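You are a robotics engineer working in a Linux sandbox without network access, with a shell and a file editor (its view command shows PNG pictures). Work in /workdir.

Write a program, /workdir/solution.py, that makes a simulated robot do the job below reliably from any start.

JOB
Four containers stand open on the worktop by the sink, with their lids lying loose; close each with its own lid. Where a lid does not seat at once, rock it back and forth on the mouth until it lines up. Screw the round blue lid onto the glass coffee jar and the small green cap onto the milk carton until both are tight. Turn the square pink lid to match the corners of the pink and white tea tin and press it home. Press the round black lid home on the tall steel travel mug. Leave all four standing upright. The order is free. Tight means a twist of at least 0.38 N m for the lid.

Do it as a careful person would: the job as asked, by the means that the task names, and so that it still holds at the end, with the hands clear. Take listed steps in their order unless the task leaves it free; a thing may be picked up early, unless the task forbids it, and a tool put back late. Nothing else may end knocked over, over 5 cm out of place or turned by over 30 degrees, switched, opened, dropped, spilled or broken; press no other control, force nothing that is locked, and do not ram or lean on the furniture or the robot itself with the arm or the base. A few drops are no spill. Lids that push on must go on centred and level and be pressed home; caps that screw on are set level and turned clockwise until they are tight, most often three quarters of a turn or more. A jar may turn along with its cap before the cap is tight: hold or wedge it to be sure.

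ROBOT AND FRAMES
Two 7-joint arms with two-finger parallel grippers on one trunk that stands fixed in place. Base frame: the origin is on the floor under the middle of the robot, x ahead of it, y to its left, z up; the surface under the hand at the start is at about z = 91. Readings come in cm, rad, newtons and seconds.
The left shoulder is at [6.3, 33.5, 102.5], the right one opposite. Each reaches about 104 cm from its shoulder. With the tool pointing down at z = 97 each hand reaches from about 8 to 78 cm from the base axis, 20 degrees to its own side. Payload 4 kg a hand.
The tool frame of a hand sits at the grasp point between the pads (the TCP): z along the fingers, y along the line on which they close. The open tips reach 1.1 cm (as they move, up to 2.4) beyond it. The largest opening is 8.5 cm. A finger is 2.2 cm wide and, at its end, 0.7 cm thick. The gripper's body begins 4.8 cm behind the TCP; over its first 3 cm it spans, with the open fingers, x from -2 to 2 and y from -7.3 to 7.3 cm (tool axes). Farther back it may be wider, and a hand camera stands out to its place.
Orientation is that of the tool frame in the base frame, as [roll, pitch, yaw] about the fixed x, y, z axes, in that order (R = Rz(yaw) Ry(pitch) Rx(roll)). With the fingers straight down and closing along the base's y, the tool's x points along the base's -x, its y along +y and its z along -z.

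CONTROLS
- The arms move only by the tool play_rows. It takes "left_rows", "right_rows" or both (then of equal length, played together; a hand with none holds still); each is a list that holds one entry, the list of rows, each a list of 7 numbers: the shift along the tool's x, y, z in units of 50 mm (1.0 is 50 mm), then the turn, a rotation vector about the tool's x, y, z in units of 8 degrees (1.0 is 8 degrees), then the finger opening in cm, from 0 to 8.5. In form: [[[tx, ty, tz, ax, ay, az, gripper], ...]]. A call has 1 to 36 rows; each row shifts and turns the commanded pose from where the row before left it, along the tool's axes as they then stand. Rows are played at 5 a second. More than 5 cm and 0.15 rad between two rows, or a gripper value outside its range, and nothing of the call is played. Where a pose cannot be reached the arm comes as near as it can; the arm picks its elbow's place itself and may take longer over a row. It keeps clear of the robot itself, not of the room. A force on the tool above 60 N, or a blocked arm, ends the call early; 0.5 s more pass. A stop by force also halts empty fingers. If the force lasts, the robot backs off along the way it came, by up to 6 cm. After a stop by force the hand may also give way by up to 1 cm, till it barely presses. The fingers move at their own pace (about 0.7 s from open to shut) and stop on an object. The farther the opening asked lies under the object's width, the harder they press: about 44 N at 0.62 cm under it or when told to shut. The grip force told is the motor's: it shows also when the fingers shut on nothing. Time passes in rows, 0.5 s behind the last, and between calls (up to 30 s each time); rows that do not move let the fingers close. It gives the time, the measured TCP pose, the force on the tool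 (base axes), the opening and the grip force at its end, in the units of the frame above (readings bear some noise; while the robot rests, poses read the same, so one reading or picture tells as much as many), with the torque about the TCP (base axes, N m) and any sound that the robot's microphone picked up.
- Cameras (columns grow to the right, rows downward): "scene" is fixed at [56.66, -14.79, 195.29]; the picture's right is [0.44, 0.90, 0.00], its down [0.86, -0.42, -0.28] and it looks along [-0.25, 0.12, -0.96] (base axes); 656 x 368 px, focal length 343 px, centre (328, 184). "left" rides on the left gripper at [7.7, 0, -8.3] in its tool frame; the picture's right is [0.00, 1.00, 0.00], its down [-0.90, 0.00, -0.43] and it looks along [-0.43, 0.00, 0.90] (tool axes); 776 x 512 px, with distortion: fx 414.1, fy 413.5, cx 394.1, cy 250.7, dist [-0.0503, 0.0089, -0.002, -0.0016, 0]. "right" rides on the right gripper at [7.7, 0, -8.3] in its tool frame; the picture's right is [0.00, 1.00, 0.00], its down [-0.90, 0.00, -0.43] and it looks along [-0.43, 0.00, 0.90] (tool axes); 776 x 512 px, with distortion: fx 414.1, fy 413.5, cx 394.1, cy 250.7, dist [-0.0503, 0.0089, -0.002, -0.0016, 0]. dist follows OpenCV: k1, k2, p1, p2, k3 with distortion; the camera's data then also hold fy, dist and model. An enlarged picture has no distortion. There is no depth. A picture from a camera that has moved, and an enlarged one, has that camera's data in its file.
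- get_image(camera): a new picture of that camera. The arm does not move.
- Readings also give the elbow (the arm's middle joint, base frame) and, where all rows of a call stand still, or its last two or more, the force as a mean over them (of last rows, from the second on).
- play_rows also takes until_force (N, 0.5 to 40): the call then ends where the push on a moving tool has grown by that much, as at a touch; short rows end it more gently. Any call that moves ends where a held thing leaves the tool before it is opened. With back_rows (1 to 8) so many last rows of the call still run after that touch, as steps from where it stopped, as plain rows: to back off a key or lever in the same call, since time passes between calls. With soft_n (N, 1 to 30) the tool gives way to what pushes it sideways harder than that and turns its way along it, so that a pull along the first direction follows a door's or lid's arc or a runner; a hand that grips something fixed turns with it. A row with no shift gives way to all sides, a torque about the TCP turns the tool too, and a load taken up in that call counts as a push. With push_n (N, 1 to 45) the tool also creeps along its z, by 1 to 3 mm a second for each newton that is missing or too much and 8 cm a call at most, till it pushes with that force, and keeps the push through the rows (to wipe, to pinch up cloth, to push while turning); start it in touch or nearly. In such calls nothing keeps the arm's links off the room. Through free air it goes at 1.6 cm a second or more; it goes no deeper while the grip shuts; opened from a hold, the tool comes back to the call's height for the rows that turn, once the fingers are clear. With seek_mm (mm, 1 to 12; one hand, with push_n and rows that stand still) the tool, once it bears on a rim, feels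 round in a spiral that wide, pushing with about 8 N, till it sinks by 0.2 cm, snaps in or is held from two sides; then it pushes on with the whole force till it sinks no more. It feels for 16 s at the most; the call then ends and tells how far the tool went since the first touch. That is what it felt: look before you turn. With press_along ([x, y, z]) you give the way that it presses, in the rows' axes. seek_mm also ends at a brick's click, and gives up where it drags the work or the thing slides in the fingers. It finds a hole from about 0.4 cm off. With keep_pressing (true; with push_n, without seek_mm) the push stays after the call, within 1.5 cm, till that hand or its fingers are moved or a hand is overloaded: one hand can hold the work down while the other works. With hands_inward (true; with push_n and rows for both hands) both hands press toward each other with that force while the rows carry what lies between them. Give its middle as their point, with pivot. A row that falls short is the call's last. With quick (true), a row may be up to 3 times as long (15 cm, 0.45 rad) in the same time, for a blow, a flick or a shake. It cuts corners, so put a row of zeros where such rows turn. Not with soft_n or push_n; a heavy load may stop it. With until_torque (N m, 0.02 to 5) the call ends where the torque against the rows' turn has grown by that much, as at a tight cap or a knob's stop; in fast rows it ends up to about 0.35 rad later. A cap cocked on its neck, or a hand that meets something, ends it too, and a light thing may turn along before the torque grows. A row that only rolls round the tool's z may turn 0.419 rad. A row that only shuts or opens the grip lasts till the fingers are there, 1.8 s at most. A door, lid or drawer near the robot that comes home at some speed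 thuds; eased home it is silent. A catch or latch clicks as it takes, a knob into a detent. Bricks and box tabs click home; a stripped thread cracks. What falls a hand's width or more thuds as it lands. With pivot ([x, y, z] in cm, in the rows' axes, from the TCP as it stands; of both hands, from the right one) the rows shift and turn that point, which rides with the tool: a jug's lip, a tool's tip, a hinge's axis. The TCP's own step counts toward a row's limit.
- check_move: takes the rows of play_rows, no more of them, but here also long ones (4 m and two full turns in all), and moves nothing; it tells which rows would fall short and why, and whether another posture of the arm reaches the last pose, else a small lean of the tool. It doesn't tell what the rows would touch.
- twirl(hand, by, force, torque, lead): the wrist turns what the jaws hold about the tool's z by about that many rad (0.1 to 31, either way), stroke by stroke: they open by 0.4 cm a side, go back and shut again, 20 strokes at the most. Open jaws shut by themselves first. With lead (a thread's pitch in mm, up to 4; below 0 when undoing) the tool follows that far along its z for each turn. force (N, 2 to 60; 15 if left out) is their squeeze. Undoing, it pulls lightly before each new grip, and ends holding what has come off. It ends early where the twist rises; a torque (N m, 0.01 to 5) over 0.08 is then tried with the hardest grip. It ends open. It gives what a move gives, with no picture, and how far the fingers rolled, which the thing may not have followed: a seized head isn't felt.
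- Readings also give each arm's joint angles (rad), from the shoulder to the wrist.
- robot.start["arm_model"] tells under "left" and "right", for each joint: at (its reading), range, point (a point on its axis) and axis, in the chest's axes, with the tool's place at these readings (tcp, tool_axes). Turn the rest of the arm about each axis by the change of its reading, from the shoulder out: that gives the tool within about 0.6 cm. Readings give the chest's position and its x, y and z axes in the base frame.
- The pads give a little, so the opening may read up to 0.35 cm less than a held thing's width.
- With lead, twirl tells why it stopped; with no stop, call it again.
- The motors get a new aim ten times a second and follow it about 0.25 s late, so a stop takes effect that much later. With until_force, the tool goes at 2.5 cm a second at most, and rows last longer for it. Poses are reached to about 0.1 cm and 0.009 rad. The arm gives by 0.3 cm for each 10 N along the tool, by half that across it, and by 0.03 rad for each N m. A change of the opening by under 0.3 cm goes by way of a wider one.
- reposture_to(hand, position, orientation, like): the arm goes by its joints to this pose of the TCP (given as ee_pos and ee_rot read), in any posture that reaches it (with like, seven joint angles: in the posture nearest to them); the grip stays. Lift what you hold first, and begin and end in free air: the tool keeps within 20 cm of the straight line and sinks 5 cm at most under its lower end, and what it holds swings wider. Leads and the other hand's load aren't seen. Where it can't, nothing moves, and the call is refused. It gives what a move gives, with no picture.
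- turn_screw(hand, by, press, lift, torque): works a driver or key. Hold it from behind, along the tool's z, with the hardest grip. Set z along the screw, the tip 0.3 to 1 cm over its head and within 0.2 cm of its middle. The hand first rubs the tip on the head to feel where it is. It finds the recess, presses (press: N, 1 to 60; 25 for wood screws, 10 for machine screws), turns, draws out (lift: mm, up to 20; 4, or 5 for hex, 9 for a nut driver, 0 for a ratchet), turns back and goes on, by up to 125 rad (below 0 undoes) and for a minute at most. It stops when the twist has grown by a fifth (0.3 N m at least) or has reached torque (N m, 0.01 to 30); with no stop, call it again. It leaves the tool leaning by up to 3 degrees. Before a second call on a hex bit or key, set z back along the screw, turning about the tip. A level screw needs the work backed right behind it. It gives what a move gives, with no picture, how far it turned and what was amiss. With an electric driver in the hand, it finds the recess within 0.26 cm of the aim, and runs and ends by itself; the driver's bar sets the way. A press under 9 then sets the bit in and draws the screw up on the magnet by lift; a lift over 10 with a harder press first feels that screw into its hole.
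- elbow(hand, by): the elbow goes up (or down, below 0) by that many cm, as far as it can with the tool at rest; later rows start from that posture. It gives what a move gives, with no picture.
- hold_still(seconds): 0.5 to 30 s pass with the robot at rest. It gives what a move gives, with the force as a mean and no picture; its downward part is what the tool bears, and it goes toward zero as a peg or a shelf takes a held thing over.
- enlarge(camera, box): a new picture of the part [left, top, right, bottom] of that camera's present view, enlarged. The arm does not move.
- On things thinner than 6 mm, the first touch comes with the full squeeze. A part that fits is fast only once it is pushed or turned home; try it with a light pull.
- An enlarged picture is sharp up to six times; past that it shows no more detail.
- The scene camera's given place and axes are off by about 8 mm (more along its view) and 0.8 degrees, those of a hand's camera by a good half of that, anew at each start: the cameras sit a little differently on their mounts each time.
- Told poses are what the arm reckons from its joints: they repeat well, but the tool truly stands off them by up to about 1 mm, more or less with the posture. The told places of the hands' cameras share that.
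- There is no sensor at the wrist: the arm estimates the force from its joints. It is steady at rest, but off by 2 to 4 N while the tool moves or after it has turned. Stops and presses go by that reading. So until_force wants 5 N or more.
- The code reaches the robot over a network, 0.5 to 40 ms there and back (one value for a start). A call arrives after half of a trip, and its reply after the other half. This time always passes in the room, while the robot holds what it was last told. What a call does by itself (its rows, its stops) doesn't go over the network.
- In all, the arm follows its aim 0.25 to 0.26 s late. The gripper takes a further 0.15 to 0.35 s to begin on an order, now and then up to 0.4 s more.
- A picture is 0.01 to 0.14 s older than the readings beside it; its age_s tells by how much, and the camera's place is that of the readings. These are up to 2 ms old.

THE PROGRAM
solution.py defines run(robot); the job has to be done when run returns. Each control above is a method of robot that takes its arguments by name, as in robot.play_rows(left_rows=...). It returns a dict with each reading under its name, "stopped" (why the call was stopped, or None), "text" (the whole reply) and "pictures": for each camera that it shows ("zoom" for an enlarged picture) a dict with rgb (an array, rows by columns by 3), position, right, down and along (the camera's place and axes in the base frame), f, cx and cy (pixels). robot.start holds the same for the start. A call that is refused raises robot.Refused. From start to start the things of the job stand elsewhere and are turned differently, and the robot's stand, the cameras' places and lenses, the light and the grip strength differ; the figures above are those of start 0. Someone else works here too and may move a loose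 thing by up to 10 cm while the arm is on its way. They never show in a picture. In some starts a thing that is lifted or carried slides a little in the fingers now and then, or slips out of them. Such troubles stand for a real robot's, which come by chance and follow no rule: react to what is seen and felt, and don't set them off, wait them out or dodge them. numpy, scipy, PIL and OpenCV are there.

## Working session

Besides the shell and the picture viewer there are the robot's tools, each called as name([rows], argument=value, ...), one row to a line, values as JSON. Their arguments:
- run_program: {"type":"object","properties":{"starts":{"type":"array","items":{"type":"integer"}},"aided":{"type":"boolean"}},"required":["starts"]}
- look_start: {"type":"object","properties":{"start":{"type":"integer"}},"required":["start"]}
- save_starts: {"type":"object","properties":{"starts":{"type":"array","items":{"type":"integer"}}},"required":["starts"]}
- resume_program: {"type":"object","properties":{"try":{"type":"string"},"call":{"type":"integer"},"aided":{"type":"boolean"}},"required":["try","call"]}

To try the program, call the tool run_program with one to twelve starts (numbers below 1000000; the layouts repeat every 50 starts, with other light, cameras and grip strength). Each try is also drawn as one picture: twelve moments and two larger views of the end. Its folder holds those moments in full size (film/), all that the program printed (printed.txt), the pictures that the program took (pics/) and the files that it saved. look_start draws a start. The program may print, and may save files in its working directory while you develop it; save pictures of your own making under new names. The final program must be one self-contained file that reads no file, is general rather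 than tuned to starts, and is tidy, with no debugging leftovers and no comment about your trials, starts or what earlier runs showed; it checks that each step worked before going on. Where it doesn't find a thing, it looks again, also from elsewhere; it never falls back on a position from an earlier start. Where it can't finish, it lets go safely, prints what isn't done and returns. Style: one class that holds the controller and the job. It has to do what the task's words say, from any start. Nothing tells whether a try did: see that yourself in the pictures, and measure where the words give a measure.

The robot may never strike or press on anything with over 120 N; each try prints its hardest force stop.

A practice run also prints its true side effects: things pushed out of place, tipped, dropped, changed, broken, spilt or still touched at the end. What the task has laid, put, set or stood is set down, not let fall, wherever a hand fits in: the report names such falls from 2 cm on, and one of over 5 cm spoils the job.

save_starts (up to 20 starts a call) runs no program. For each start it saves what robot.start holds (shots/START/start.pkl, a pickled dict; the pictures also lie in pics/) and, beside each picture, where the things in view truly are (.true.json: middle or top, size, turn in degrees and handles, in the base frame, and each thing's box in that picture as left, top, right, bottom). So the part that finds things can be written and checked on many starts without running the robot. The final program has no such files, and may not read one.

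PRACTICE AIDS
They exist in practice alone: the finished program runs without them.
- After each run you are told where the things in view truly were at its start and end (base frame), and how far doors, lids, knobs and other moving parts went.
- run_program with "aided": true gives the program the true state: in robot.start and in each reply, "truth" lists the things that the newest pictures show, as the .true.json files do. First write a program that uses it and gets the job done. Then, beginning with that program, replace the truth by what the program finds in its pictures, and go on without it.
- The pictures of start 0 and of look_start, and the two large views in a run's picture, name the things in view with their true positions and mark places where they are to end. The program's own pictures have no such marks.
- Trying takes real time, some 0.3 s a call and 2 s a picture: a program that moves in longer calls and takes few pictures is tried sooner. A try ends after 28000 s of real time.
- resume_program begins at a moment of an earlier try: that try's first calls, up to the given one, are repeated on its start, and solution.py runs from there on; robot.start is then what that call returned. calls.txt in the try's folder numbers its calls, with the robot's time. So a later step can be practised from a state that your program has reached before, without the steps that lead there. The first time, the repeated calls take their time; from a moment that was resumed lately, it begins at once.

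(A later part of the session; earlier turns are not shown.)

```bash
cd /workdir && wc -l src/*.py && cat src/a_head.py
```

```text
  108 src/a_head.py
  207 src/b_arm.py
  320 src/c_see.py
  157 src/d_move.py
  268 src/e_plan.py
  144 src/f_look.py
  400 src/g_job.py
 1604 total
"""Close four containers, each with its own lid.

The hand cameras find the things. One hand sets a lid on its mouth; a push-on lid is then pressed
home, a screw lid is turned tight while the other hand holds the container.

Lengths are in cm, angles in degrees. A place is [x, y, z, yaw] of the middle of a thing's foot.
A pose is [x, y, z, heading, lean, bank] of a TCP: the heading is the side that the hand's camera is
on, the lean tips the fingers toward that side, and the bank tips the line on which they close.
"""
import contextlib
import copy
import itertools
from types import SimpleNamespace

import cv2
import numpy as np
from scipy.ndimage import gaussian_filter1d, map_coordinates
from scipy.optimize import least_squares
from scipy.spatial.transform import Rotation

# The worktop's height, and its depth and width from its far left corner to the sink.
TABLE_Z = 91.0
WORKTOP = (63, 66)

TRAVEL_Z = 120.0
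WIDE = 8.5
SIDES = {'left': 1, 'right': -1}
OTHER = {'left': 'right', 'right': 'left'}
PARKED = {hand: np.array([28.0, 50.0 * side, 124.0, 0.0, 10.0, 0.0]) for hand, side in SIDES.items()}
PARKED_JOINTS = [-0.8, -0.14, 0.0, 1.38, -0.13, 1.78, 0.77]
LOOKOUTS = {hand: np.array([[50, 32 * side - 4, 130, -60 * side, 45, 0], [54, 17 * side - 5, 134, -10 * side, 41, 0],
                            [36, 17 * side - 5, 134, 0, 28, 0]], float) for hand, side in SIDES.items()}

CONTAINER_OF = {'pink': 'tin', 'black': 'mug', 'blue': 'jar', 'green': 'carton'}
TITLES = {'pink': 'pink lid', 'black': 'black lid', 'blue': 'blue lid', 'green': 'green cap', 'tin': 'tea tin',
          'mug': 'travel mug', 'jar': 'coffee jar', 'carton': 'milk carton'}

# Each thing as an upright box with rounded corners: half length, half width, corner radius, height.
BULK = {
    'pink': (4.1, 4.1, 1.5, 1.8), 'black': (4.1, 4.1, 4.1, 3.0), 'blue': (3.3, 3.3, 3.3, 2.6),
    'green': (1.35, 1.35, 1.35, 1.1), 'tin': (3.7, 3.7, 1.2, 11.3), 'mug': (4.0, 4.0, 4.0, 15.3),
    'jar': (4.0, 4.0, 4.0, 16.3), 'carton': (4.5, 3.05, 0.0, 20.3), 'soap': (3.2, 3.8, 1.0, 20.5),
    'bottle': (3.2, 3.2, 3.2, 21.6),
}

# Height of the fingertips over a lid's foot while they hold it.
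GRIP_RISE = {'pink': 0.3, 'black': 0.9, 'blue': 0.4, 'green': 0.2}

# The light push (N) that seats a lid, and how far its foot then lies under the rim; the same once it is home.
PUSH = {'pink': 6, 'black': 6, 'blue': 8, 'green': 6}
SEATED = {'pink': 1.2, 'black': 0.6, 'blue': 1.95, 'green': 0.45}
HOME = {'pink': 1.5, 'black': 0.8, 'blue': 2.15, 'green': 0.75}

# A level screw lid turns freely this far before it grows snug.
SNUG_TURN = 230

# A screw lid is tight once it has borne a firm twist (N m) twice, or far more than that once. The fingers may slip
# before, above all on the small cap; then a lesser twist will do, but only well past the end of the thread.
FIRM = 0.63
TIGHT = {'blue': 0.43, 'green': 0.22}
FULL_TURN = {'blue': 285, 'green': 350}

# The turn after which a thread holds its lid. The small cap gets it at once, so that it cannot be jogged off.
FIRST_TURN = 50

# What it adds to the cost of a plan that a lid has to be set down and taken anew on its way.
DETOUR = 30.0

# Scores of a search from which a find is likely or sure, and the share of its edges that makes a fit good.
LIKELY, SURE, GOOD_FIT = 0.33, 0.6, 0.38

# The grid of a search, the turn after which a thing looks the same again, and the RGB weights of each tint.
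CELL = 0.25
PERIOD = {'pink': 90, 'tin': 90, 'carton': 180}
TINTS = {'blue': (-1, 0, 1), 'green': (-1, 2, -1), 'pink': (1.2, -1.5, 0.3), 'black': (-0.3, -0.4, -0.3),
         'line': (0.5, 0.5, 0.5), 'yellow': (0.5, 0.5, -1), 'lime': (0, 2, -2)}

# How each thing looks from above. An outline is (tint inside, half length, half width, corner radius,
# height of its far side, height of its near side); the patch is (colour, half size, height).
LOOKS = {
    'pink': SimpleNamespace(outlines=[('pink', 4.05, 4.05, 1.5, 1.6, 0.1)], patch=('pink', 4.0, 1.5)),
    'black': SimpleNamespace(outlines=[('black', 4.1, 4.1, 4.1, 2.1, 0.8)], patch=('black', 2.8, 2.5)),
    'blue': SimpleNamespace(outlines=[('blue', 3.2, 3.2, 3.2, 2.4, 0.0)], patch=('blue', 2.2, 2.5)),
    'green': SimpleNamespace(outlines=[('green', 1.33, 1.33, 1.33, 0.9, 0.0)], patch=('green', 0.9, 1.0)),
    'tin': SimpleNamespace(outlines=[('black', 3.55, 3.55, 1.2, 11.3, 11.3)], patch=('black', 2.8, 11.3)),
    'mug': SimpleNamespace(outlines=[('black', 3.6, 3.6, 3.6, 15.2, 15.2)], patch=('black', 2.6, 15.2)),
    'jar': SimpleNamespace(outlines=[('line', 3.0, 3.0, 3.0, 16.2, 16.2), ('black', 4.0, 4.0, 4.0, 10.0, 1.0)],
                           patch=('brown', 2.5, 11.0)),
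    'carton': SimpleNamespace(outlines=[('green', 4.35, 3.0, 0.1, 19.2, 19.2)], patch=('green', 3.0, 19.2)),
    'soap': SimpleNamespace(outlines=[('lime', 3.0, 3.8, 0.8, 12.5, 0.3)], patch=('lime', 2.5, 11.0)),
    'bottle': SimpleNamespace(outlines=[('yellow', 1.55, 1.55, 1.55, 21.5, 20.0)], patch=('yellow', 1.0, 21.3)),
}

# The outer edges of each lid, as (half width, corner radius, height).
PROFILES = {
    'pink': [(3.9, 1.6, 0.05), (3.9, 1.6, 1.3), (3.7, 1.4, 1.75)],
    'black': [(3.5, 3.5, 0.0), (4.08, 4.08, 0.8), (4.08, 4.08, 2.05), (3.67, 3.67, 3.0)],
    'blue': [(3.25, 3.25, 0.0), (3.24, 3.24, 2.3), (2.99, 2.99, 2.6)],
    'green': [(1.33, 1.33, 0.0), (1.31, 1.31, 0.75), (1.05, 1.05, 1.1)],
}

# The edges round each mouth: a tint, and (half length, half width, corner radius, height, +1 if the tint is inside).
RIMS = {
    'tin': ('black', [(3.58, 3.58, 1.25, 11.3, 1)]),
    'mug': ('black', [(3.58, 3.58, 3.58, 15.2, 1)]),
    'jar': ('black', [(2.97, 2.97, 2.97, 16.2, 1), (2.7, 2.7, 2.7, 16.2, -1), (2.62, 2.62, 2.62, 13.1, 1)]),
    'carton': ('green', [(1.59, 1.59, 1.59, 19.3, -1), (4.35, 2.92, 0.1, 19.2, 1)]),
}
```

```bash
cd /workdir && cat src/b_arm.py src/c_see.py
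```

```text
# ---------------------------------------------------------------- poses and arm geometry

def tool_axes(pose):
    """The tool's axes, as columns, for one pose or a stack of them."""
    turn = Rotation.from_euler('ZXY', pose[..., [3, 5, 4]] * [1, 1, -1], degrees=True)
    return turn.as_matrix() * [1, -1, -1]


def level_axes(yaw):
    return Rotation.from_euler('z', yaw, degrees=True).as_matrix()


def pose_of(position, axes, heading):
    """The pose of a tool frame, with its heading wound as near as may be to the given one."""
    turn, bank, lean = Rotation.from_matrix(axes * [1, -1, -1]).as_euler('ZXY', degrees=True)
    return np.r_[position, heading + wrapped(turn - heading), -lean, bank]


def wrapped(angle, period=360):
    return (angle + period / 2) % period - period / 2


def shifted(pose, offset):
    """The pose moved by an offset in its own axes."""
    moved = np.array(pose, float)
    moved[..., :3] += np.einsum('...ij,...j->...i', tool_axes(moved), offset)
    return moved


def raised(pose, by):
    return pose + np.array([0, 0, by, 0, 0, 0])


def aloft(pose):
    """The pose lifted to where the hand passes over everything on the worktop."""
    high = np.array(pose, float)
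    high[..., 2] = np.maximum(high[..., 2], TRAVEL_Z)
    return high


def short_of(grip):
    """The pose from which a hand has a last look at a lid before it goes for this grip."""
    return raised(shifted(grip, [0, 0, -5]), 2)


def posed(point, heading, lean, offset, bank=0):
    """The pose with these angles that has its tool point `offset` at `point`."""
    return shifted(np.stack(np.broadcast_arrays(*point[:3], heading, lean, bank), -1), -np.asarray(offset))


def swung(pose, centre, by):
    """The pose turned clockwise about the upright line through `centre`."""
    turned = np.array(pose, float)
    arm = (turned[..., 0] - centre[0] + 1j * (turned[..., 1] - centre[1])) * np.exp(-1j * np.radians(by))
    turned[..., 0], turned[..., 1] = centre[0] + arm.real, centre[1] + arm.imag
    turned[..., 3] -= by
    return turned


def eased(rows):
    """Shares of a way that takes so many rows at full speed, with a soft start and stop."""
    count = int(rows) + 3
    speed = np.minimum(np.minimum(np.arange(1, count + 1), np.arange(count, 0, -1)), 3)
    return np.cumsum(speed) / speed.sum()


def loose(lid):
    """The opening that just passes a lid."""
    return min(WIDE, 2 * BULK[lid][0] + 1.4)


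def tip_reach(opening):
    """How far the fingertips stand beyond the TCP."""
    return np.sqrt(5.715 ** 2 - (opening / 2 - 0.54) ** 2) - 3.25


def point_under_tips(opening, lean, gap):
    """The tool point that lies `gap` under the lowest part of the leaning fingertips."""
    sin, cos = np.sin(np.radians(lean)), np.cos(np.radians(lean))
    across = -0.77 * np.clip(np.divide(lean, 30), -1, 1)
    drop = gap + (1.1 - abs(across)) * abs(sin)
    return np.stack([across - drop * sin, 0 * sin, tip_reach(opening) + drop * cos], -1)


def grip_point(lid, lean):
    """Where the foot of a held lid belongs, in the tool's axes."""
    return point_under_tips(2 * BULK[lid][0], lean, GRIP_RISE[lid])


def sight_point(distance):
    """A tool point that the camera sees past whatever the fingers hold."""
    return np.array([7.7, 0, -8.3]) + np.multiply.outer(distance, [-0.14, 0, 0.99])


def arm_frames(arm, joints):
    """TCPs, tool axes, joint points and joint axes for a stack of joint readings."""
    turn = np.tile(np.eye(3), (len(joints), 1, 1))
    shift = np.tile(arm.chest, (len(joints), 1))
    points, axes = [], []
    for point, axis, angle in zip(arm.point, arm.axis, (joints - arm.at).T[:, :, None, None]):
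        points.append(turn @ point + shift)
        axes.append(turn @ axis)
        cross = np.cross(np.eye(3), axis / np.linalg.norm(axis))
        turn = turn @ (np.eye(3) + np.sin(angle) * cross + (1 - np.cos(angle)) * (cross @ cross))
        shift = points[-1] - turn @ point
    return turn @ arm.tcp + shift, turn @ arm.tool_axes.T, np.stack(points, 1), np.stack(axes, 1)


def follow(arm, joints, position, axes):
    """Least joint motion to nearby tool frames: the new joints, what is still missing, and the joint points."""
    for _ in range(3):
        tcp, now, points, spins = arm_frames(arm, joints)
        miss = np.c_[(position - tcp) / 30, np.cross(now, axes, axis=1).sum(2) / 2]
        rates = np.concatenate([np.cross(spins, tcp[:, None] - points) / 30, spins], 2)
        step = rates @ np.linalg.solve(rates.transpose(0, 2, 1) @ rates + 1e-3 * np.eye(6), miss[..., None])
        joints = np.clip(joints + step[..., 0], *arm.range.T)
    return joints, 30 * np.linalg.norm(miss, axis=1), points


def hand_balls(opening):
    """Balls [x, y, z, radius] in the tool's axes: those meant to touch the work, and the rest of the hand."""
    half, tip = opening / 2, tip_reach(opening)
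    pads = [(0, side * (half + 0.4), tip - back, 1.2) for side in (1, -1) for back in (1.0, 2.8)]
    body = [(0, 0, -10.5, 3.9), (0, 0, -14, 4.0), (0, 0, -18, 4.1), (0, 0, -22, 4.3), (0, 0, -26.5, 4.6),
            (0, 0, -31, 5.3), (8.3, 0, -9.5, 2.1), (5.7, 0, -15, 2.7), (-3.6, 0, -9.7, 2.3)]
    for side in (1, -1):
        body += [(0, side * (half + 1.2), tip - 4.9, 2.0), (0, side * (4.4 + 0.18 * half), tip - 8.5, 2.1),
                 (0, side * 1.8, -7.2, 2.4), (5.5, side * 3, -15, 2.6)]
    return np.array(pads), np.array(body)


def link_balls(points):
    """Balls along the upper arm and the forearm, for stacks of joint points."""
    shoulder, elbow, wrist = points[:, 1], points[:, 3], points[:, 5]
    centres = np.concatenate([np.linspace(elbow, shoulder, 6)[:4], np.linspace(elbow, wrist, 6)[1:5]])
    return np.concatenate([centres, np.full((*centres.shape[:2], 1), 5.3)], 2).transpose(1, 0, 2)


def carried(balls, position, axes):
    """Balls given in a stack of frames, in the base frame."""
    centres = position[:, None] + balls[:, :3] @ axes.transpose(0, 2, 1)
    return np.concatenate([centres, np.broadcast_to(balls[:, 3:], (*centres.shape[:2], 1))], 2)


def outline(half_x, half_y, corner, count):
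    """Points evenly along a rounded rectangle, and their outward normals."""
    angles = np.linspace(0.001, 2 * np.pi + 0.001, 241)
    normals = np.c_[np.cos(angles), np.sin(angles)]
    points = np.sign(normals) * [half_x - corner, half_y - corner] + corner * normals
    along = np.r_[0, np.cumsum(np.linalg.norm(np.diff(points, axis=0), axis=1))]
    even = (np.arange(count) + 0.5) * along[-1] / count
    both = np.stack([np.interp(even, along, column) for column in np.c_[points, normals].T], 1)
    return both[:, :2], both[:, 2:]


def lid_balls(lid):
    half, _, corner, height = BULK[lid]
    ball = height / 2
    ring = outline(half - ball, half - ball, corner - ball, 12)[0]
    return np.c_[ring, np.full((12, 2), ball)]


def box_gap(balls, boxes):
    """Least gap between each set of balls and the boxes [x, y, yaw, half x, half y, corner, bottom, top]."""
    gap = np.full(len(balls), 99.0)
    for x, y, yaw, half_x, half_y, corner, bottom, top in boxes:
        flat = (balls[..., 0] - x + 1j * (balls[..., 1] - y)) * np.exp(-1j * np.radians(yaw))
        aside = np.hypot(np.maximum(abs(flat.real) - half_x + corner, 0),
                         np.maximum(abs(flat.imag) - half_y + corner, 0)) - corner
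        above = np.maximum(balls[..., 2] - top, bottom - balls[..., 2])
        gap = np.minimum(gap, (np.hypot(np.maximum(aside, 0), np.maximum(above, 0)) - balls[..., 3]).min(1))
    return gap


def ball_gap(balls, others):
    """Least gap between each set of balls and one other set."""
    centres, rest = balls[..., :3], others[:, :3]
    squares = (centres ** 2).sum(-1)[..., None] + (rest ** 2).sum(-1) - 2 * centres @ rest.T
    return (np.sqrt(np.maximum(squares, 0)) - balls[..., 3:] - others[:, 3]).min((-1, -2))


def choices(*values):
    """Every combination of the values, as one array for each."""
    return np.array(list(itertools.product(*values)), float).T


def ranked(cost, **columns):
    """The variants that have a finite cost, the cheapest first, each with its entry of every column."""
    return [SimpleNamespace(cost=cost[i], **{name: column[i] for name, column in columns.items()})
            for i in np.argsort(cost) if np.isfinite(cost[i])]


def cheapest(ways, task):
    if not ways:
        raise RuntimeError(f'there is no way to {task}')
    return min(ways, key=lambda way: way.cost)


def stage(pose, opening, near=(), load=None, about=None):
    """A leg of a planned motion.

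    `near` names the things that the pads may touch on it, `load` is a held lid with its grip point,
    and `about` is the centre of a leg that swings rather than goes straight.
    """
    return SimpleNamespace(pose=pose, opening=opening, near=near, load=load, about=about)


# ---------------------------------------------------------------- pictures

def worktop_colour(pictures):
    """The colour of the pale surfaces that fill most of these pictures."""
    pixels = np.concatenate([picture['rgb'][:320:4, ::4].reshape(-1, 3) for picture in pictures]).astype(np.float32)
    low, high = np.percentile(pixels.sum(1), [35, 80])
    return np.maximum(np.median(pixels[(pixels.sum(1) >= low) & (pixels.sum(1) <= high)], axis=0), 10)


def view_of(picture, position, axes, white):
    """A picture without distortion, scaled so that the worktop is about 1, with its camera's frame."""
    lens = np.array([[picture['f'], 0, picture['cx']], [0, picture.get('fy', picture['f']), picture['cy']], [0, 0, 1]])
    rgb = cv2.undistort(np.asarray(picture['rgb'], np.float32), lens, np.asarray(picture.get('dist', np.zeros(5))))
    rgb /= white
    rgb /= max(np.percentile(rgb[::4, ::4, 1], 70), 0.2)
    clear = np.pad(np.ones(np.subtract(rgb.shape[:2], 6), np.float32), 3)
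    return SimpleNamespace(rgb=rgb, lens=lens, position=position, axes=axes, clear=clear)


def reframed(view, origin, axes):
    """A view as seen from a frame in which its present frame has this origin and these axes."""
    return SimpleNamespace(rgb=view.rgb, lens=view.lens, position=origin + axes @ view.position,
                           axes=axes @ view.axes, clear=view.clear)


def project(view, points):
    local = (points - view.position) @ view.axes @ view.lens.T
    return local[..., :2] / np.maximum(local[..., 2:], 1e-3)


def cover(view, points):
    """Mark the part of a view that lies behind the hull of these points as not seen."""
    if ((points - view.position) @ view.axes[:, 2]).min() > 1:
        cv2.fillConvexPoly(view.clear, cv2.convexHull(project(view, points).astype(np.int32)), 0)


def finger_blocks(opening):
    """Corners of the blocks that hold the fingers and their links, in the tool's axes."""
    half, tip = opening / 2, tip_reach(opening)
    blocks = [choices([-1.2, 1.2], [half - 0.1, half + 0.9], [tip + 0.1, tip - 4]),
              choices([-1.0, 1.0], [half, half + 1.5], [tip - 0.5, tip - 4]),
              choices([-2.1, 2.1], [max(half - 1.5, 0), half + 3.3], [tip - 4, tip - 8])]
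    return [block.T * [1, side, 1] for block in blocks for side in (1, -1)]


def tint(rgb, name):
    """How far a colour stands out from the worktop's in the named way; linear, so that edges stay in place."""
    return rgb @ np.array(TINTS[name], np.float32)


def coloured(rgb, name):
    """From 0 to 1, how surely each pixel has the named colour."""
    red, green, blue = np.moveaxis(rgb / (rgb.max(-1, keepdims=True) + 0.05), -1, 0)
    excess = {'black': lambda: 0.4 * (0.75 - rgb.max(-1)) - 0.5 * np.maximum(green - red - 0.1, 0),
              'blue': lambda: np.minimum(blue - red - 0.15, blue - green),
              'green': lambda: green - np.maximum(red, blue) - 0.1,
              'pink': lambda: np.minimum(red - green - 0.08, blue - green + 0.08),
              'brown': lambda: np.minimum(red - blue - 0.03, 0.8 - rgb.max(-1)),
              'yellow': lambda: np.minimum(red, green) - blue - 0.35,
              'lime': lambda: np.minimum(green - blue - 0.08, 0.25 - 2 * abs(green - red - 0.12))}[name]()
    return np.clip(excess / 0.1, 0, 1)


def overhead(view, height, origin, shape):
    """A view as it maps onto a level grid at this height (rows along x), and where it is clear."""
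    grid = np.c_[[0, CELL, 0], [CELL, 0, 0], np.r_[origin, height] - view.position]
    blur = 0.35 * CELL * view.lens[0, 0] / max(view.position[2] - height, 15)
    warp = dict(M=view.lens @ view.axes.T @ grid, dsize=shape[::-1], flags=cv2.INTER_LINEAR | cv2.WARP_INVERSE_MAP)
    rows, columns = np.indices(shape, np.float32)
    ahead = warp['M'][2, 0] * columns + warp['M'][2, 1] * rows + warp['M'][2, 2] > 5
    away = np.stack([grid[0, 2] + CELL * rows, grid[1, 2] + CELL * columns], -1)
    steep = np.linalg.norm(away, axis=-1) < -2.2 * grid[2, 2]
    clear = cv2.erode(cv2.warpPerspective(view.clear, **warp), np.ones((3, 3))) * (ahead & steep)
    return cv2.warpPerspective(cv2.GaussianBlur(view.rgb, (0, 0), blur), **warp), clear, away


def find(views, name, foot_z, low, high, taken=()):
    """Search between two corners for a thing by its outlines and colour: its likeliest place and a score up to 1.

    Spots near the places `taken` by other things are left out.
    """
    origin, look = np.subtract(low, 6), LOOKS[name]
    shape = tuple(int(cells) for cells in (np.subtract(high, low) + 12) / CELL + 1)
    yaws = np.arange(0, PERIOD.get(name, 1), 6)
    scores = np.zeros((len(yaws), *shape))
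    for colour, half_x, half_y, corner, far_z, near_z in look.outlines:
        field, seen = np.zeros((*shape, 2), np.float32), np.zeros(shape, np.float32)
        for view, (side, height) in itertools.product(views, [(1, far_z), (-1, near_z)]):
            rgb, clear, away = overhead(view, foot_z + height, origin, shape)
            image = cv2.GaussianBlur(tint(rgb, colour), (0, 0), 0.7)
            outward = -np.stack(np.gradient(image), -1)
            outward /= np.sqrt((outward ** 2).sum(-1, keepdims=True) + 0.03 ** 2)
            if colour == 'line':
                across, along = outward[..., 0], outward[..., 1]
                field += np.stack([across ** 2 - along ** 2, 2 * across * along], -1) * clear[..., None] / 2
            else:
                field += outward * (clear * (side * (outward * away).sum(-1) > 0))[..., None]
            seen += clear / 2
        points, normals = (pair @ [1, 1j] for pair in outline(half_x, half_y, corner, 160))
        for score, turn in zip(scores, np.exp(1j * np.radians(yaws))):
            cells = np.round(points * turn / CELL) + 24 + 24j
            facing = (normals * turn) ** (2 if colour == 'line' else 1)
            kernels = np.zeros((49, 49, 3), np.float32)
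            np.add.at(kernels, (cells.real.astype(int), cells.imag.astype(int)),
                      np.c_[facing.real, facing.imag, np.ones(160)] / 160)
            match = sum(cv2.filter2D(field[..., k], -1, kernels[..., k]) for k in (0, 1))
            score += match / np.maximum(cv2.filter2D(seen, -1, kernels[..., 2]), min(0.7 * len(views), 1.2))
    colour, radius, height = look.patch
    maps = [overhead(view, foot_z + height, origin, shape) for view in views]
    size = (2 * int(radius / CELL) + 1,) * 2
    share = (cv2.blur(sum(coloured(rgb, colour) * clear for rgb, clear, _ in maps), size)
             / (cv2.blur(sum(clear for _, clear, _ in maps), size) + 0.01))
    scores *= np.clip(share / 0.35, 0, 1) / len(look.outlines)
    spots = np.moveaxis(np.indices(shape), 0, -1) * CELL + origin
    scores *= ((spots >= low) & (spots <= high)).all(-1)
    for place, distance in taken:
        scores *= np.linalg.norm(spots - place[:2], axis=-1) > distance
    best = np.unravel_index(scores.argmax(), scores.shape)
    return np.r_[spots[best[1:]], foot_z, yaws[best[0]]], scores[best]


def spots_of(places, name):
    """For each of these other things, its place and how near the named thing can come to it."""
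    return [(place, BULK[other][1] + BULK[name][1] - 1) for other, place in places.items()]


def find_corner(views):
    """The x of the worktop's back edge and the y of its left edge."""
    origin, shape = np.array([20.0, -30.0]), (340, 340)
    steps, seen = np.zeros((2, *shape)), np.zeros(shape)
    for view in views:
        rgb, clear, _ = overhead(view, TABLE_Z, origin, shape)
        slope = np.array(np.gradient(cv2.GaussianBlur(tint(rgb, 'black'), (0, 0), 0.7)))
        along = np.array([cv2.blur(slope[0], (25, 1)), cv2.blur(slope[1], (1, 25))])
        steps += np.minimum([abs(along[0]) / 0.02, along[1] / 0.05], 1) * clear
        seen += clear
    back = steps[0].sum(1) / (seen.sum(1) + 100)
    left = steps[1].sum(0) / (seen.sum(0) + 100)
    return origin + CELL * np.array([180 + back[180:].argmax(), 160 + left[160:].argmax()])


def sample(image, pixels):
    return map_coordinates(image, [pixels[..., 1], pixels[..., 0]], order=1, mode='nearest')


def leftward(view, points, tangents):
    """Unit steps in the picture to the left of these edges."""
    along = project(view, points + 0.01 * tangents) - project(view, points)
    return along[:, ::-1] * [1, -1] / (np.linalg.norm(along, axis=1, keepdims=True) + 1e-9)


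def edge_scores(view, field, points, tangents, shifts):
    """For each shift, the share of these edges that it lays on steps of `field` that rise to their left."""
    left, pixels = 2 * leftward(view, points, tangents), project(view, points + shifts[:, None])
    soft = cv2.GaussianBlur(field, (0, 0), 1.5)
    steps = np.tanh((sample(soft, pixels + left) - sample(soft, pixels - left)) / 0.25)
    return (steps * sample(view.clear, pixels)).mean(1)


def fit_edges(view, field, edges, position, axes, give, reaches):
    """Move a rigid model until its edges lie on those of the picture.

    `edges(position, axes)` gives points and tangents in the model's frame; `field` is higher on the
    left of a tangent. `give` is how far each of the six freedoms is likely to be off.
    Gives the new position and axes, and the share of the edges that was found.
    """
    def frame(change):
        return position + change[:3], Rotation.from_rotvec(change[3:], degrees=True).as_matrix() @ axes

    def pixels(change, points):
        origin, turn = frame(change)
        return project(view, origin + points @ turn.T)

    change = np.zeros(6)
    for reach in reaches:
        origin, turn = frame(change)
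        points, tangents = edges(origin, turn)
        start, left = pixels(change, points), leftward(view, origin + points @ turn.T, tangents @ turn.T)
        along = left[:, ::-1] * [-1, 1]
        steps = np.arange(-reach - 3, reach + 3.01, 0.125)
        lines = start[:, None] + left[:, None] * steps[:, None]
        profiles = np.mean([sample(field, lines + aside * along[:, None]) for aside in (-1.5, 0, 1.5)], 0)
        slopes = 8 * gaussian_filter1d(profiles, 8, order=1, axis=1)
        peaks = (slopes >= np.roll(slopes, 1, 1)) & (slopes >= np.roll(slopes, -1, 1)) & (abs(steps) <= reach)
        merit = peaks * slopes * np.exp(-0.7 * (steps / reach) ** 2)
        found = start + left * steps[merit.argmax(1), None]
        seen = sample(view.clear, found) > 0.99
        weight = np.clip(merit.max(1) / 0.03 - 0.2, 0, 1) * seen

        def misses(change):
            return ((pixels(change, points) - found) * left).sum(1)

        def residuals(change):
            miss = misses(change)
            return np.r_[weight * miss / np.sqrt(1 + (miss / (0.3 * reach)) ** 2), change / give]

        change = least_squares(residuals, change, x_scale=give, max_nfev=25).x
    return *frame(change), np.sum((weight > 0.2) & (abs(misses(change)) < 1.3)) / max(seen.sum(), 0.6 * len(seen))


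def ring(half_x, half_y, corner, height, count=80):
    """Points round a level rounded rectangle, and their counterclockwise tangents."""
    points, normals = outline(half_x, half_y, corner, count)
    return np.c_[points, np.full(count, height)], np.c_[-normals[:, 1], normals[:, 0], np.zeros(count)]


def hull_points(name, place):
    """Points round the foot and the top of a thing at a place."""
    *size, height = BULK[name]
    return place[:3] + np.vstack([ring(*size, level)[0] for level in (0, height)]) @ level_axes(place[3]).T


def silhouette(view, lid, position, axes):
    """Points and tangents, in a lid's own frame, along the outline that it shows in a view."""
    points = np.vstack([ring(edge[0], *edge, 96)[0] for edge in PROFILES[lid]])
    pixels = project(view, position + points @ axes.T).astype(np.float32)
    hull = cv2.convexHull(pixels, clockwise=True, returnPoints=False)[:, 0]
    hull = np.r_[hull, hull[0]]
    along = np.r_[0, np.cumsum(np.linalg.norm(np.diff(pixels[hull], axis=0), axis=1))]
    part, index = np.modf(np.interp((np.arange(140) + 0.5) * along[-1] / 140, along, np.arange(len(hull))))
    tangents = np.diff(points[hull], axis=0)[index.astype(int)]
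    return points[hull[index.astype(int)]] + part[:, None] * tangents, tangents


def rim_edges(container):
    """Points and tangents round a container's mouth, in its own frame."""
    rings = [(ring(*edge), sign) for *edge, sign in RIMS[container][1]]
    return np.vstack([edge[0] for edge, _ in rings]), np.vstack([edge[1] * sign for edge, sign in rings])


def fit_place(view, name, place, free_height=False, held=False):
    """Measure a lid or a mouth that is within 1 cm of a place: its exact place, and the share of its edges found.

    The pads keep a held lid square and in place along y. The held cap looks black in the hand's shadow.
    """
    def edges(position, axes):
        return rim_edges(name) if name in RIMS else silhouette(view, name, position, axes)

    colour = RIMS[name][0] if name in RIMS else 'black' if held and name == 'green' else name
    field, fits = tint(view.rgb, colour), []
    steps, rises = np.arange(-1, 1.01, 0.04 if held else 0.08), np.arange(-1.2, 0.7, 0.1 if held else 0.3)
    shifts = choices(steps, [0] if held else steps, rises if free_height else [0]).T
    give = np.array([1, 1, 1 if free_height else 0.001, 0.01, 0.01, 10 if name in PERIOD else 0.01])
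    for yaw in place[3] + np.array([0, -7, 7] if name in PERIOD and not held else [0]):
        axes = level_axes(yaw)
        points, tangents = edges(place[:3], axes)
        shift = shifts[edge_scores(view, field, place[:3] + points @ axes.T, tangents @ axes.T, shifts).argmax()]
        position, axes, share = fit_edges(view, field, edges, place[:3] + shift, axes, give, (4, 3, 2))
        fits.append((np.r_[position, np.degrees(np.arctan2(axes[1, 0], axes[0, 0]))], share))
    return max(fits, key=lambda fit: fit[1])


def find_on_edge(views, lid, near):
    """The middle of a lid that stands on its edge near a place, and the yaw of its axis; None if it lies flat."""
    def match(middle, axes, shifts):
        foot, scores = middle - height / 2 * axes[:, 2], np.zeros(len(shifts))
        for view, field in zip(views, fields):
            points, tangents = silhouette(view, lid, foot, axes)
            scores += edge_scores(view, field, foot + points[::2] @ axes.T, tangents[::2] @ axes.T, shifts)
        return scores.max(), middle + shifts[scores.argmax()]

    half, _, _, height = BULK[lid]
    views = [view for view in views if sample(view.clear, project(view, near[None, :3]))[0]]
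    fields = [tint(view.rgb, lid) for view in views]
    shifts = choices(*[np.arange(-half - 0.5, half + 0.5, 0.16)] * 2, [0]).T
    flat = match(near[:3] + [0, 0, height / 2], level_axes(near[3]), shifts / 4)[0]
    (score, middle), yaw = max(((match(np.r_[near[:2], TABLE_Z + half], level_axes(yaw)[:, [1, 2, 0]], shifts), yaw)
                                for yaw in range(0, 360, 7)), key=lambda hit: hit[0][0])
    return np.r_[middle, yaw] if score > flat else None


def capped(views, mouth):
    """Whether the carton's white spout is covered by the green cap."""
    pixels = [project(view, mouth[:3] + ring(1, 1, 1, 0)[0]) for view in views]
    return sum((sample(view.clear, at) * (sample(coloured(view.rgb, 'green'), at) - 0.5)).sum()
               for view, at in zip(views, pixels)) > 0


def upside_down(view, lid, place):
    """Whether a lid lies on its back.

    Then its inner wall shows as a dark ring, or as one of deeper colour in the glossy pink lid. The black lid
    has its dark ring on top instead.
    """
    rim, light = ring(*BULK[lid])[0] @ level_axes(place[3]).T, view.rgb.max(-1)
    field = view.rgb.min(-1) / (light + 0.01) if lid == 'pink' else light
    rings = [sample(field, project(view, place[:3] + rim * [part, part, 1])) for part in np.linspace(0.1, 0.85, 16)]
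    if lid == 'pink':
        return np.percentile(rings[14:], 25) < 0.85 * np.percentile(rings[:13], 25)
    shades = np.median(rings, axis=1)
    return (shades[10:14].min() < 0.76 * np.median(shades[:10])) != (lid == 'black')


def pad_edges(opening):
    """Points and tangents on the edges of both finger pads, dark on the left as the hand's camera sees them."""
    inner, tip = opening / 2, tip_reach(opening)
    lines = [((-1.1, inner, tip - 0.5), (-1.1, inner, tip - 3.5), 14), ((0.7, inner, tip), (-0.7, inner, tip), 8),
             ((0.9, inner + 0.6, tip - 0.07), (0.9, inner + 0.15, tip - 0.07), 4),
             ((1.1, inner + 0.156, tip - 3.5), (1.1, inner + 0.156, tip - 0.5), 8),
             ((1.1, inner + 0.673, tip - 1.4), (1.1, inner + 0.673, tip - 3.5), 8),
             ((1.1, inner + 0.6, tip - 3.75), (1.1, inner + 0.25, tip - 3.75), 3)]
    points = np.vstack([np.linspace(*line) for line in lines])
    tangents = np.vstack([np.tile(np.subtract(end, start), (count, 1)) for start, end, count in lines])
    return np.vstack([points, points * [1, -1, 1]]), np.vstack([tangents, tangents * [-1, 1, -1]])


def fit_mount(pictures, opening):
    """The true place and axes of a hand's camera in the tool frame, from how it sees the open fingers."""
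    told, axes = np.array([7.7, 0, -8.3]), np.array([[0, -0.9028, -0.43], [1, 0, 0], [0, -0.43, 0.9028]])
    views = [view_of(picture, np.zeros(3), axes, worktop_colour(pictures)) for picture in pictures]
    field = np.mean([tint(view.rgb, 'black') for view in views], 0)
    points, tangents = pad_edges(opening)
    points = points - told
    shifts = choices(*[np.arange(-1.7, 1.71, 0.1)] * 3).T
    shift = shifts[edge_scores(views[0], -0.2 * np.log(0.1 - field), points, tangents, shifts).argmax()]
    shift, turn, share = fit_edges(views[0], field, lambda *_: (points, tangents), shift, np.eye(3),
                                   np.full(6, 5.0), (5, 3, 2, 2))
    return told - turn.T @ shift, turn.T @ axes, share
```

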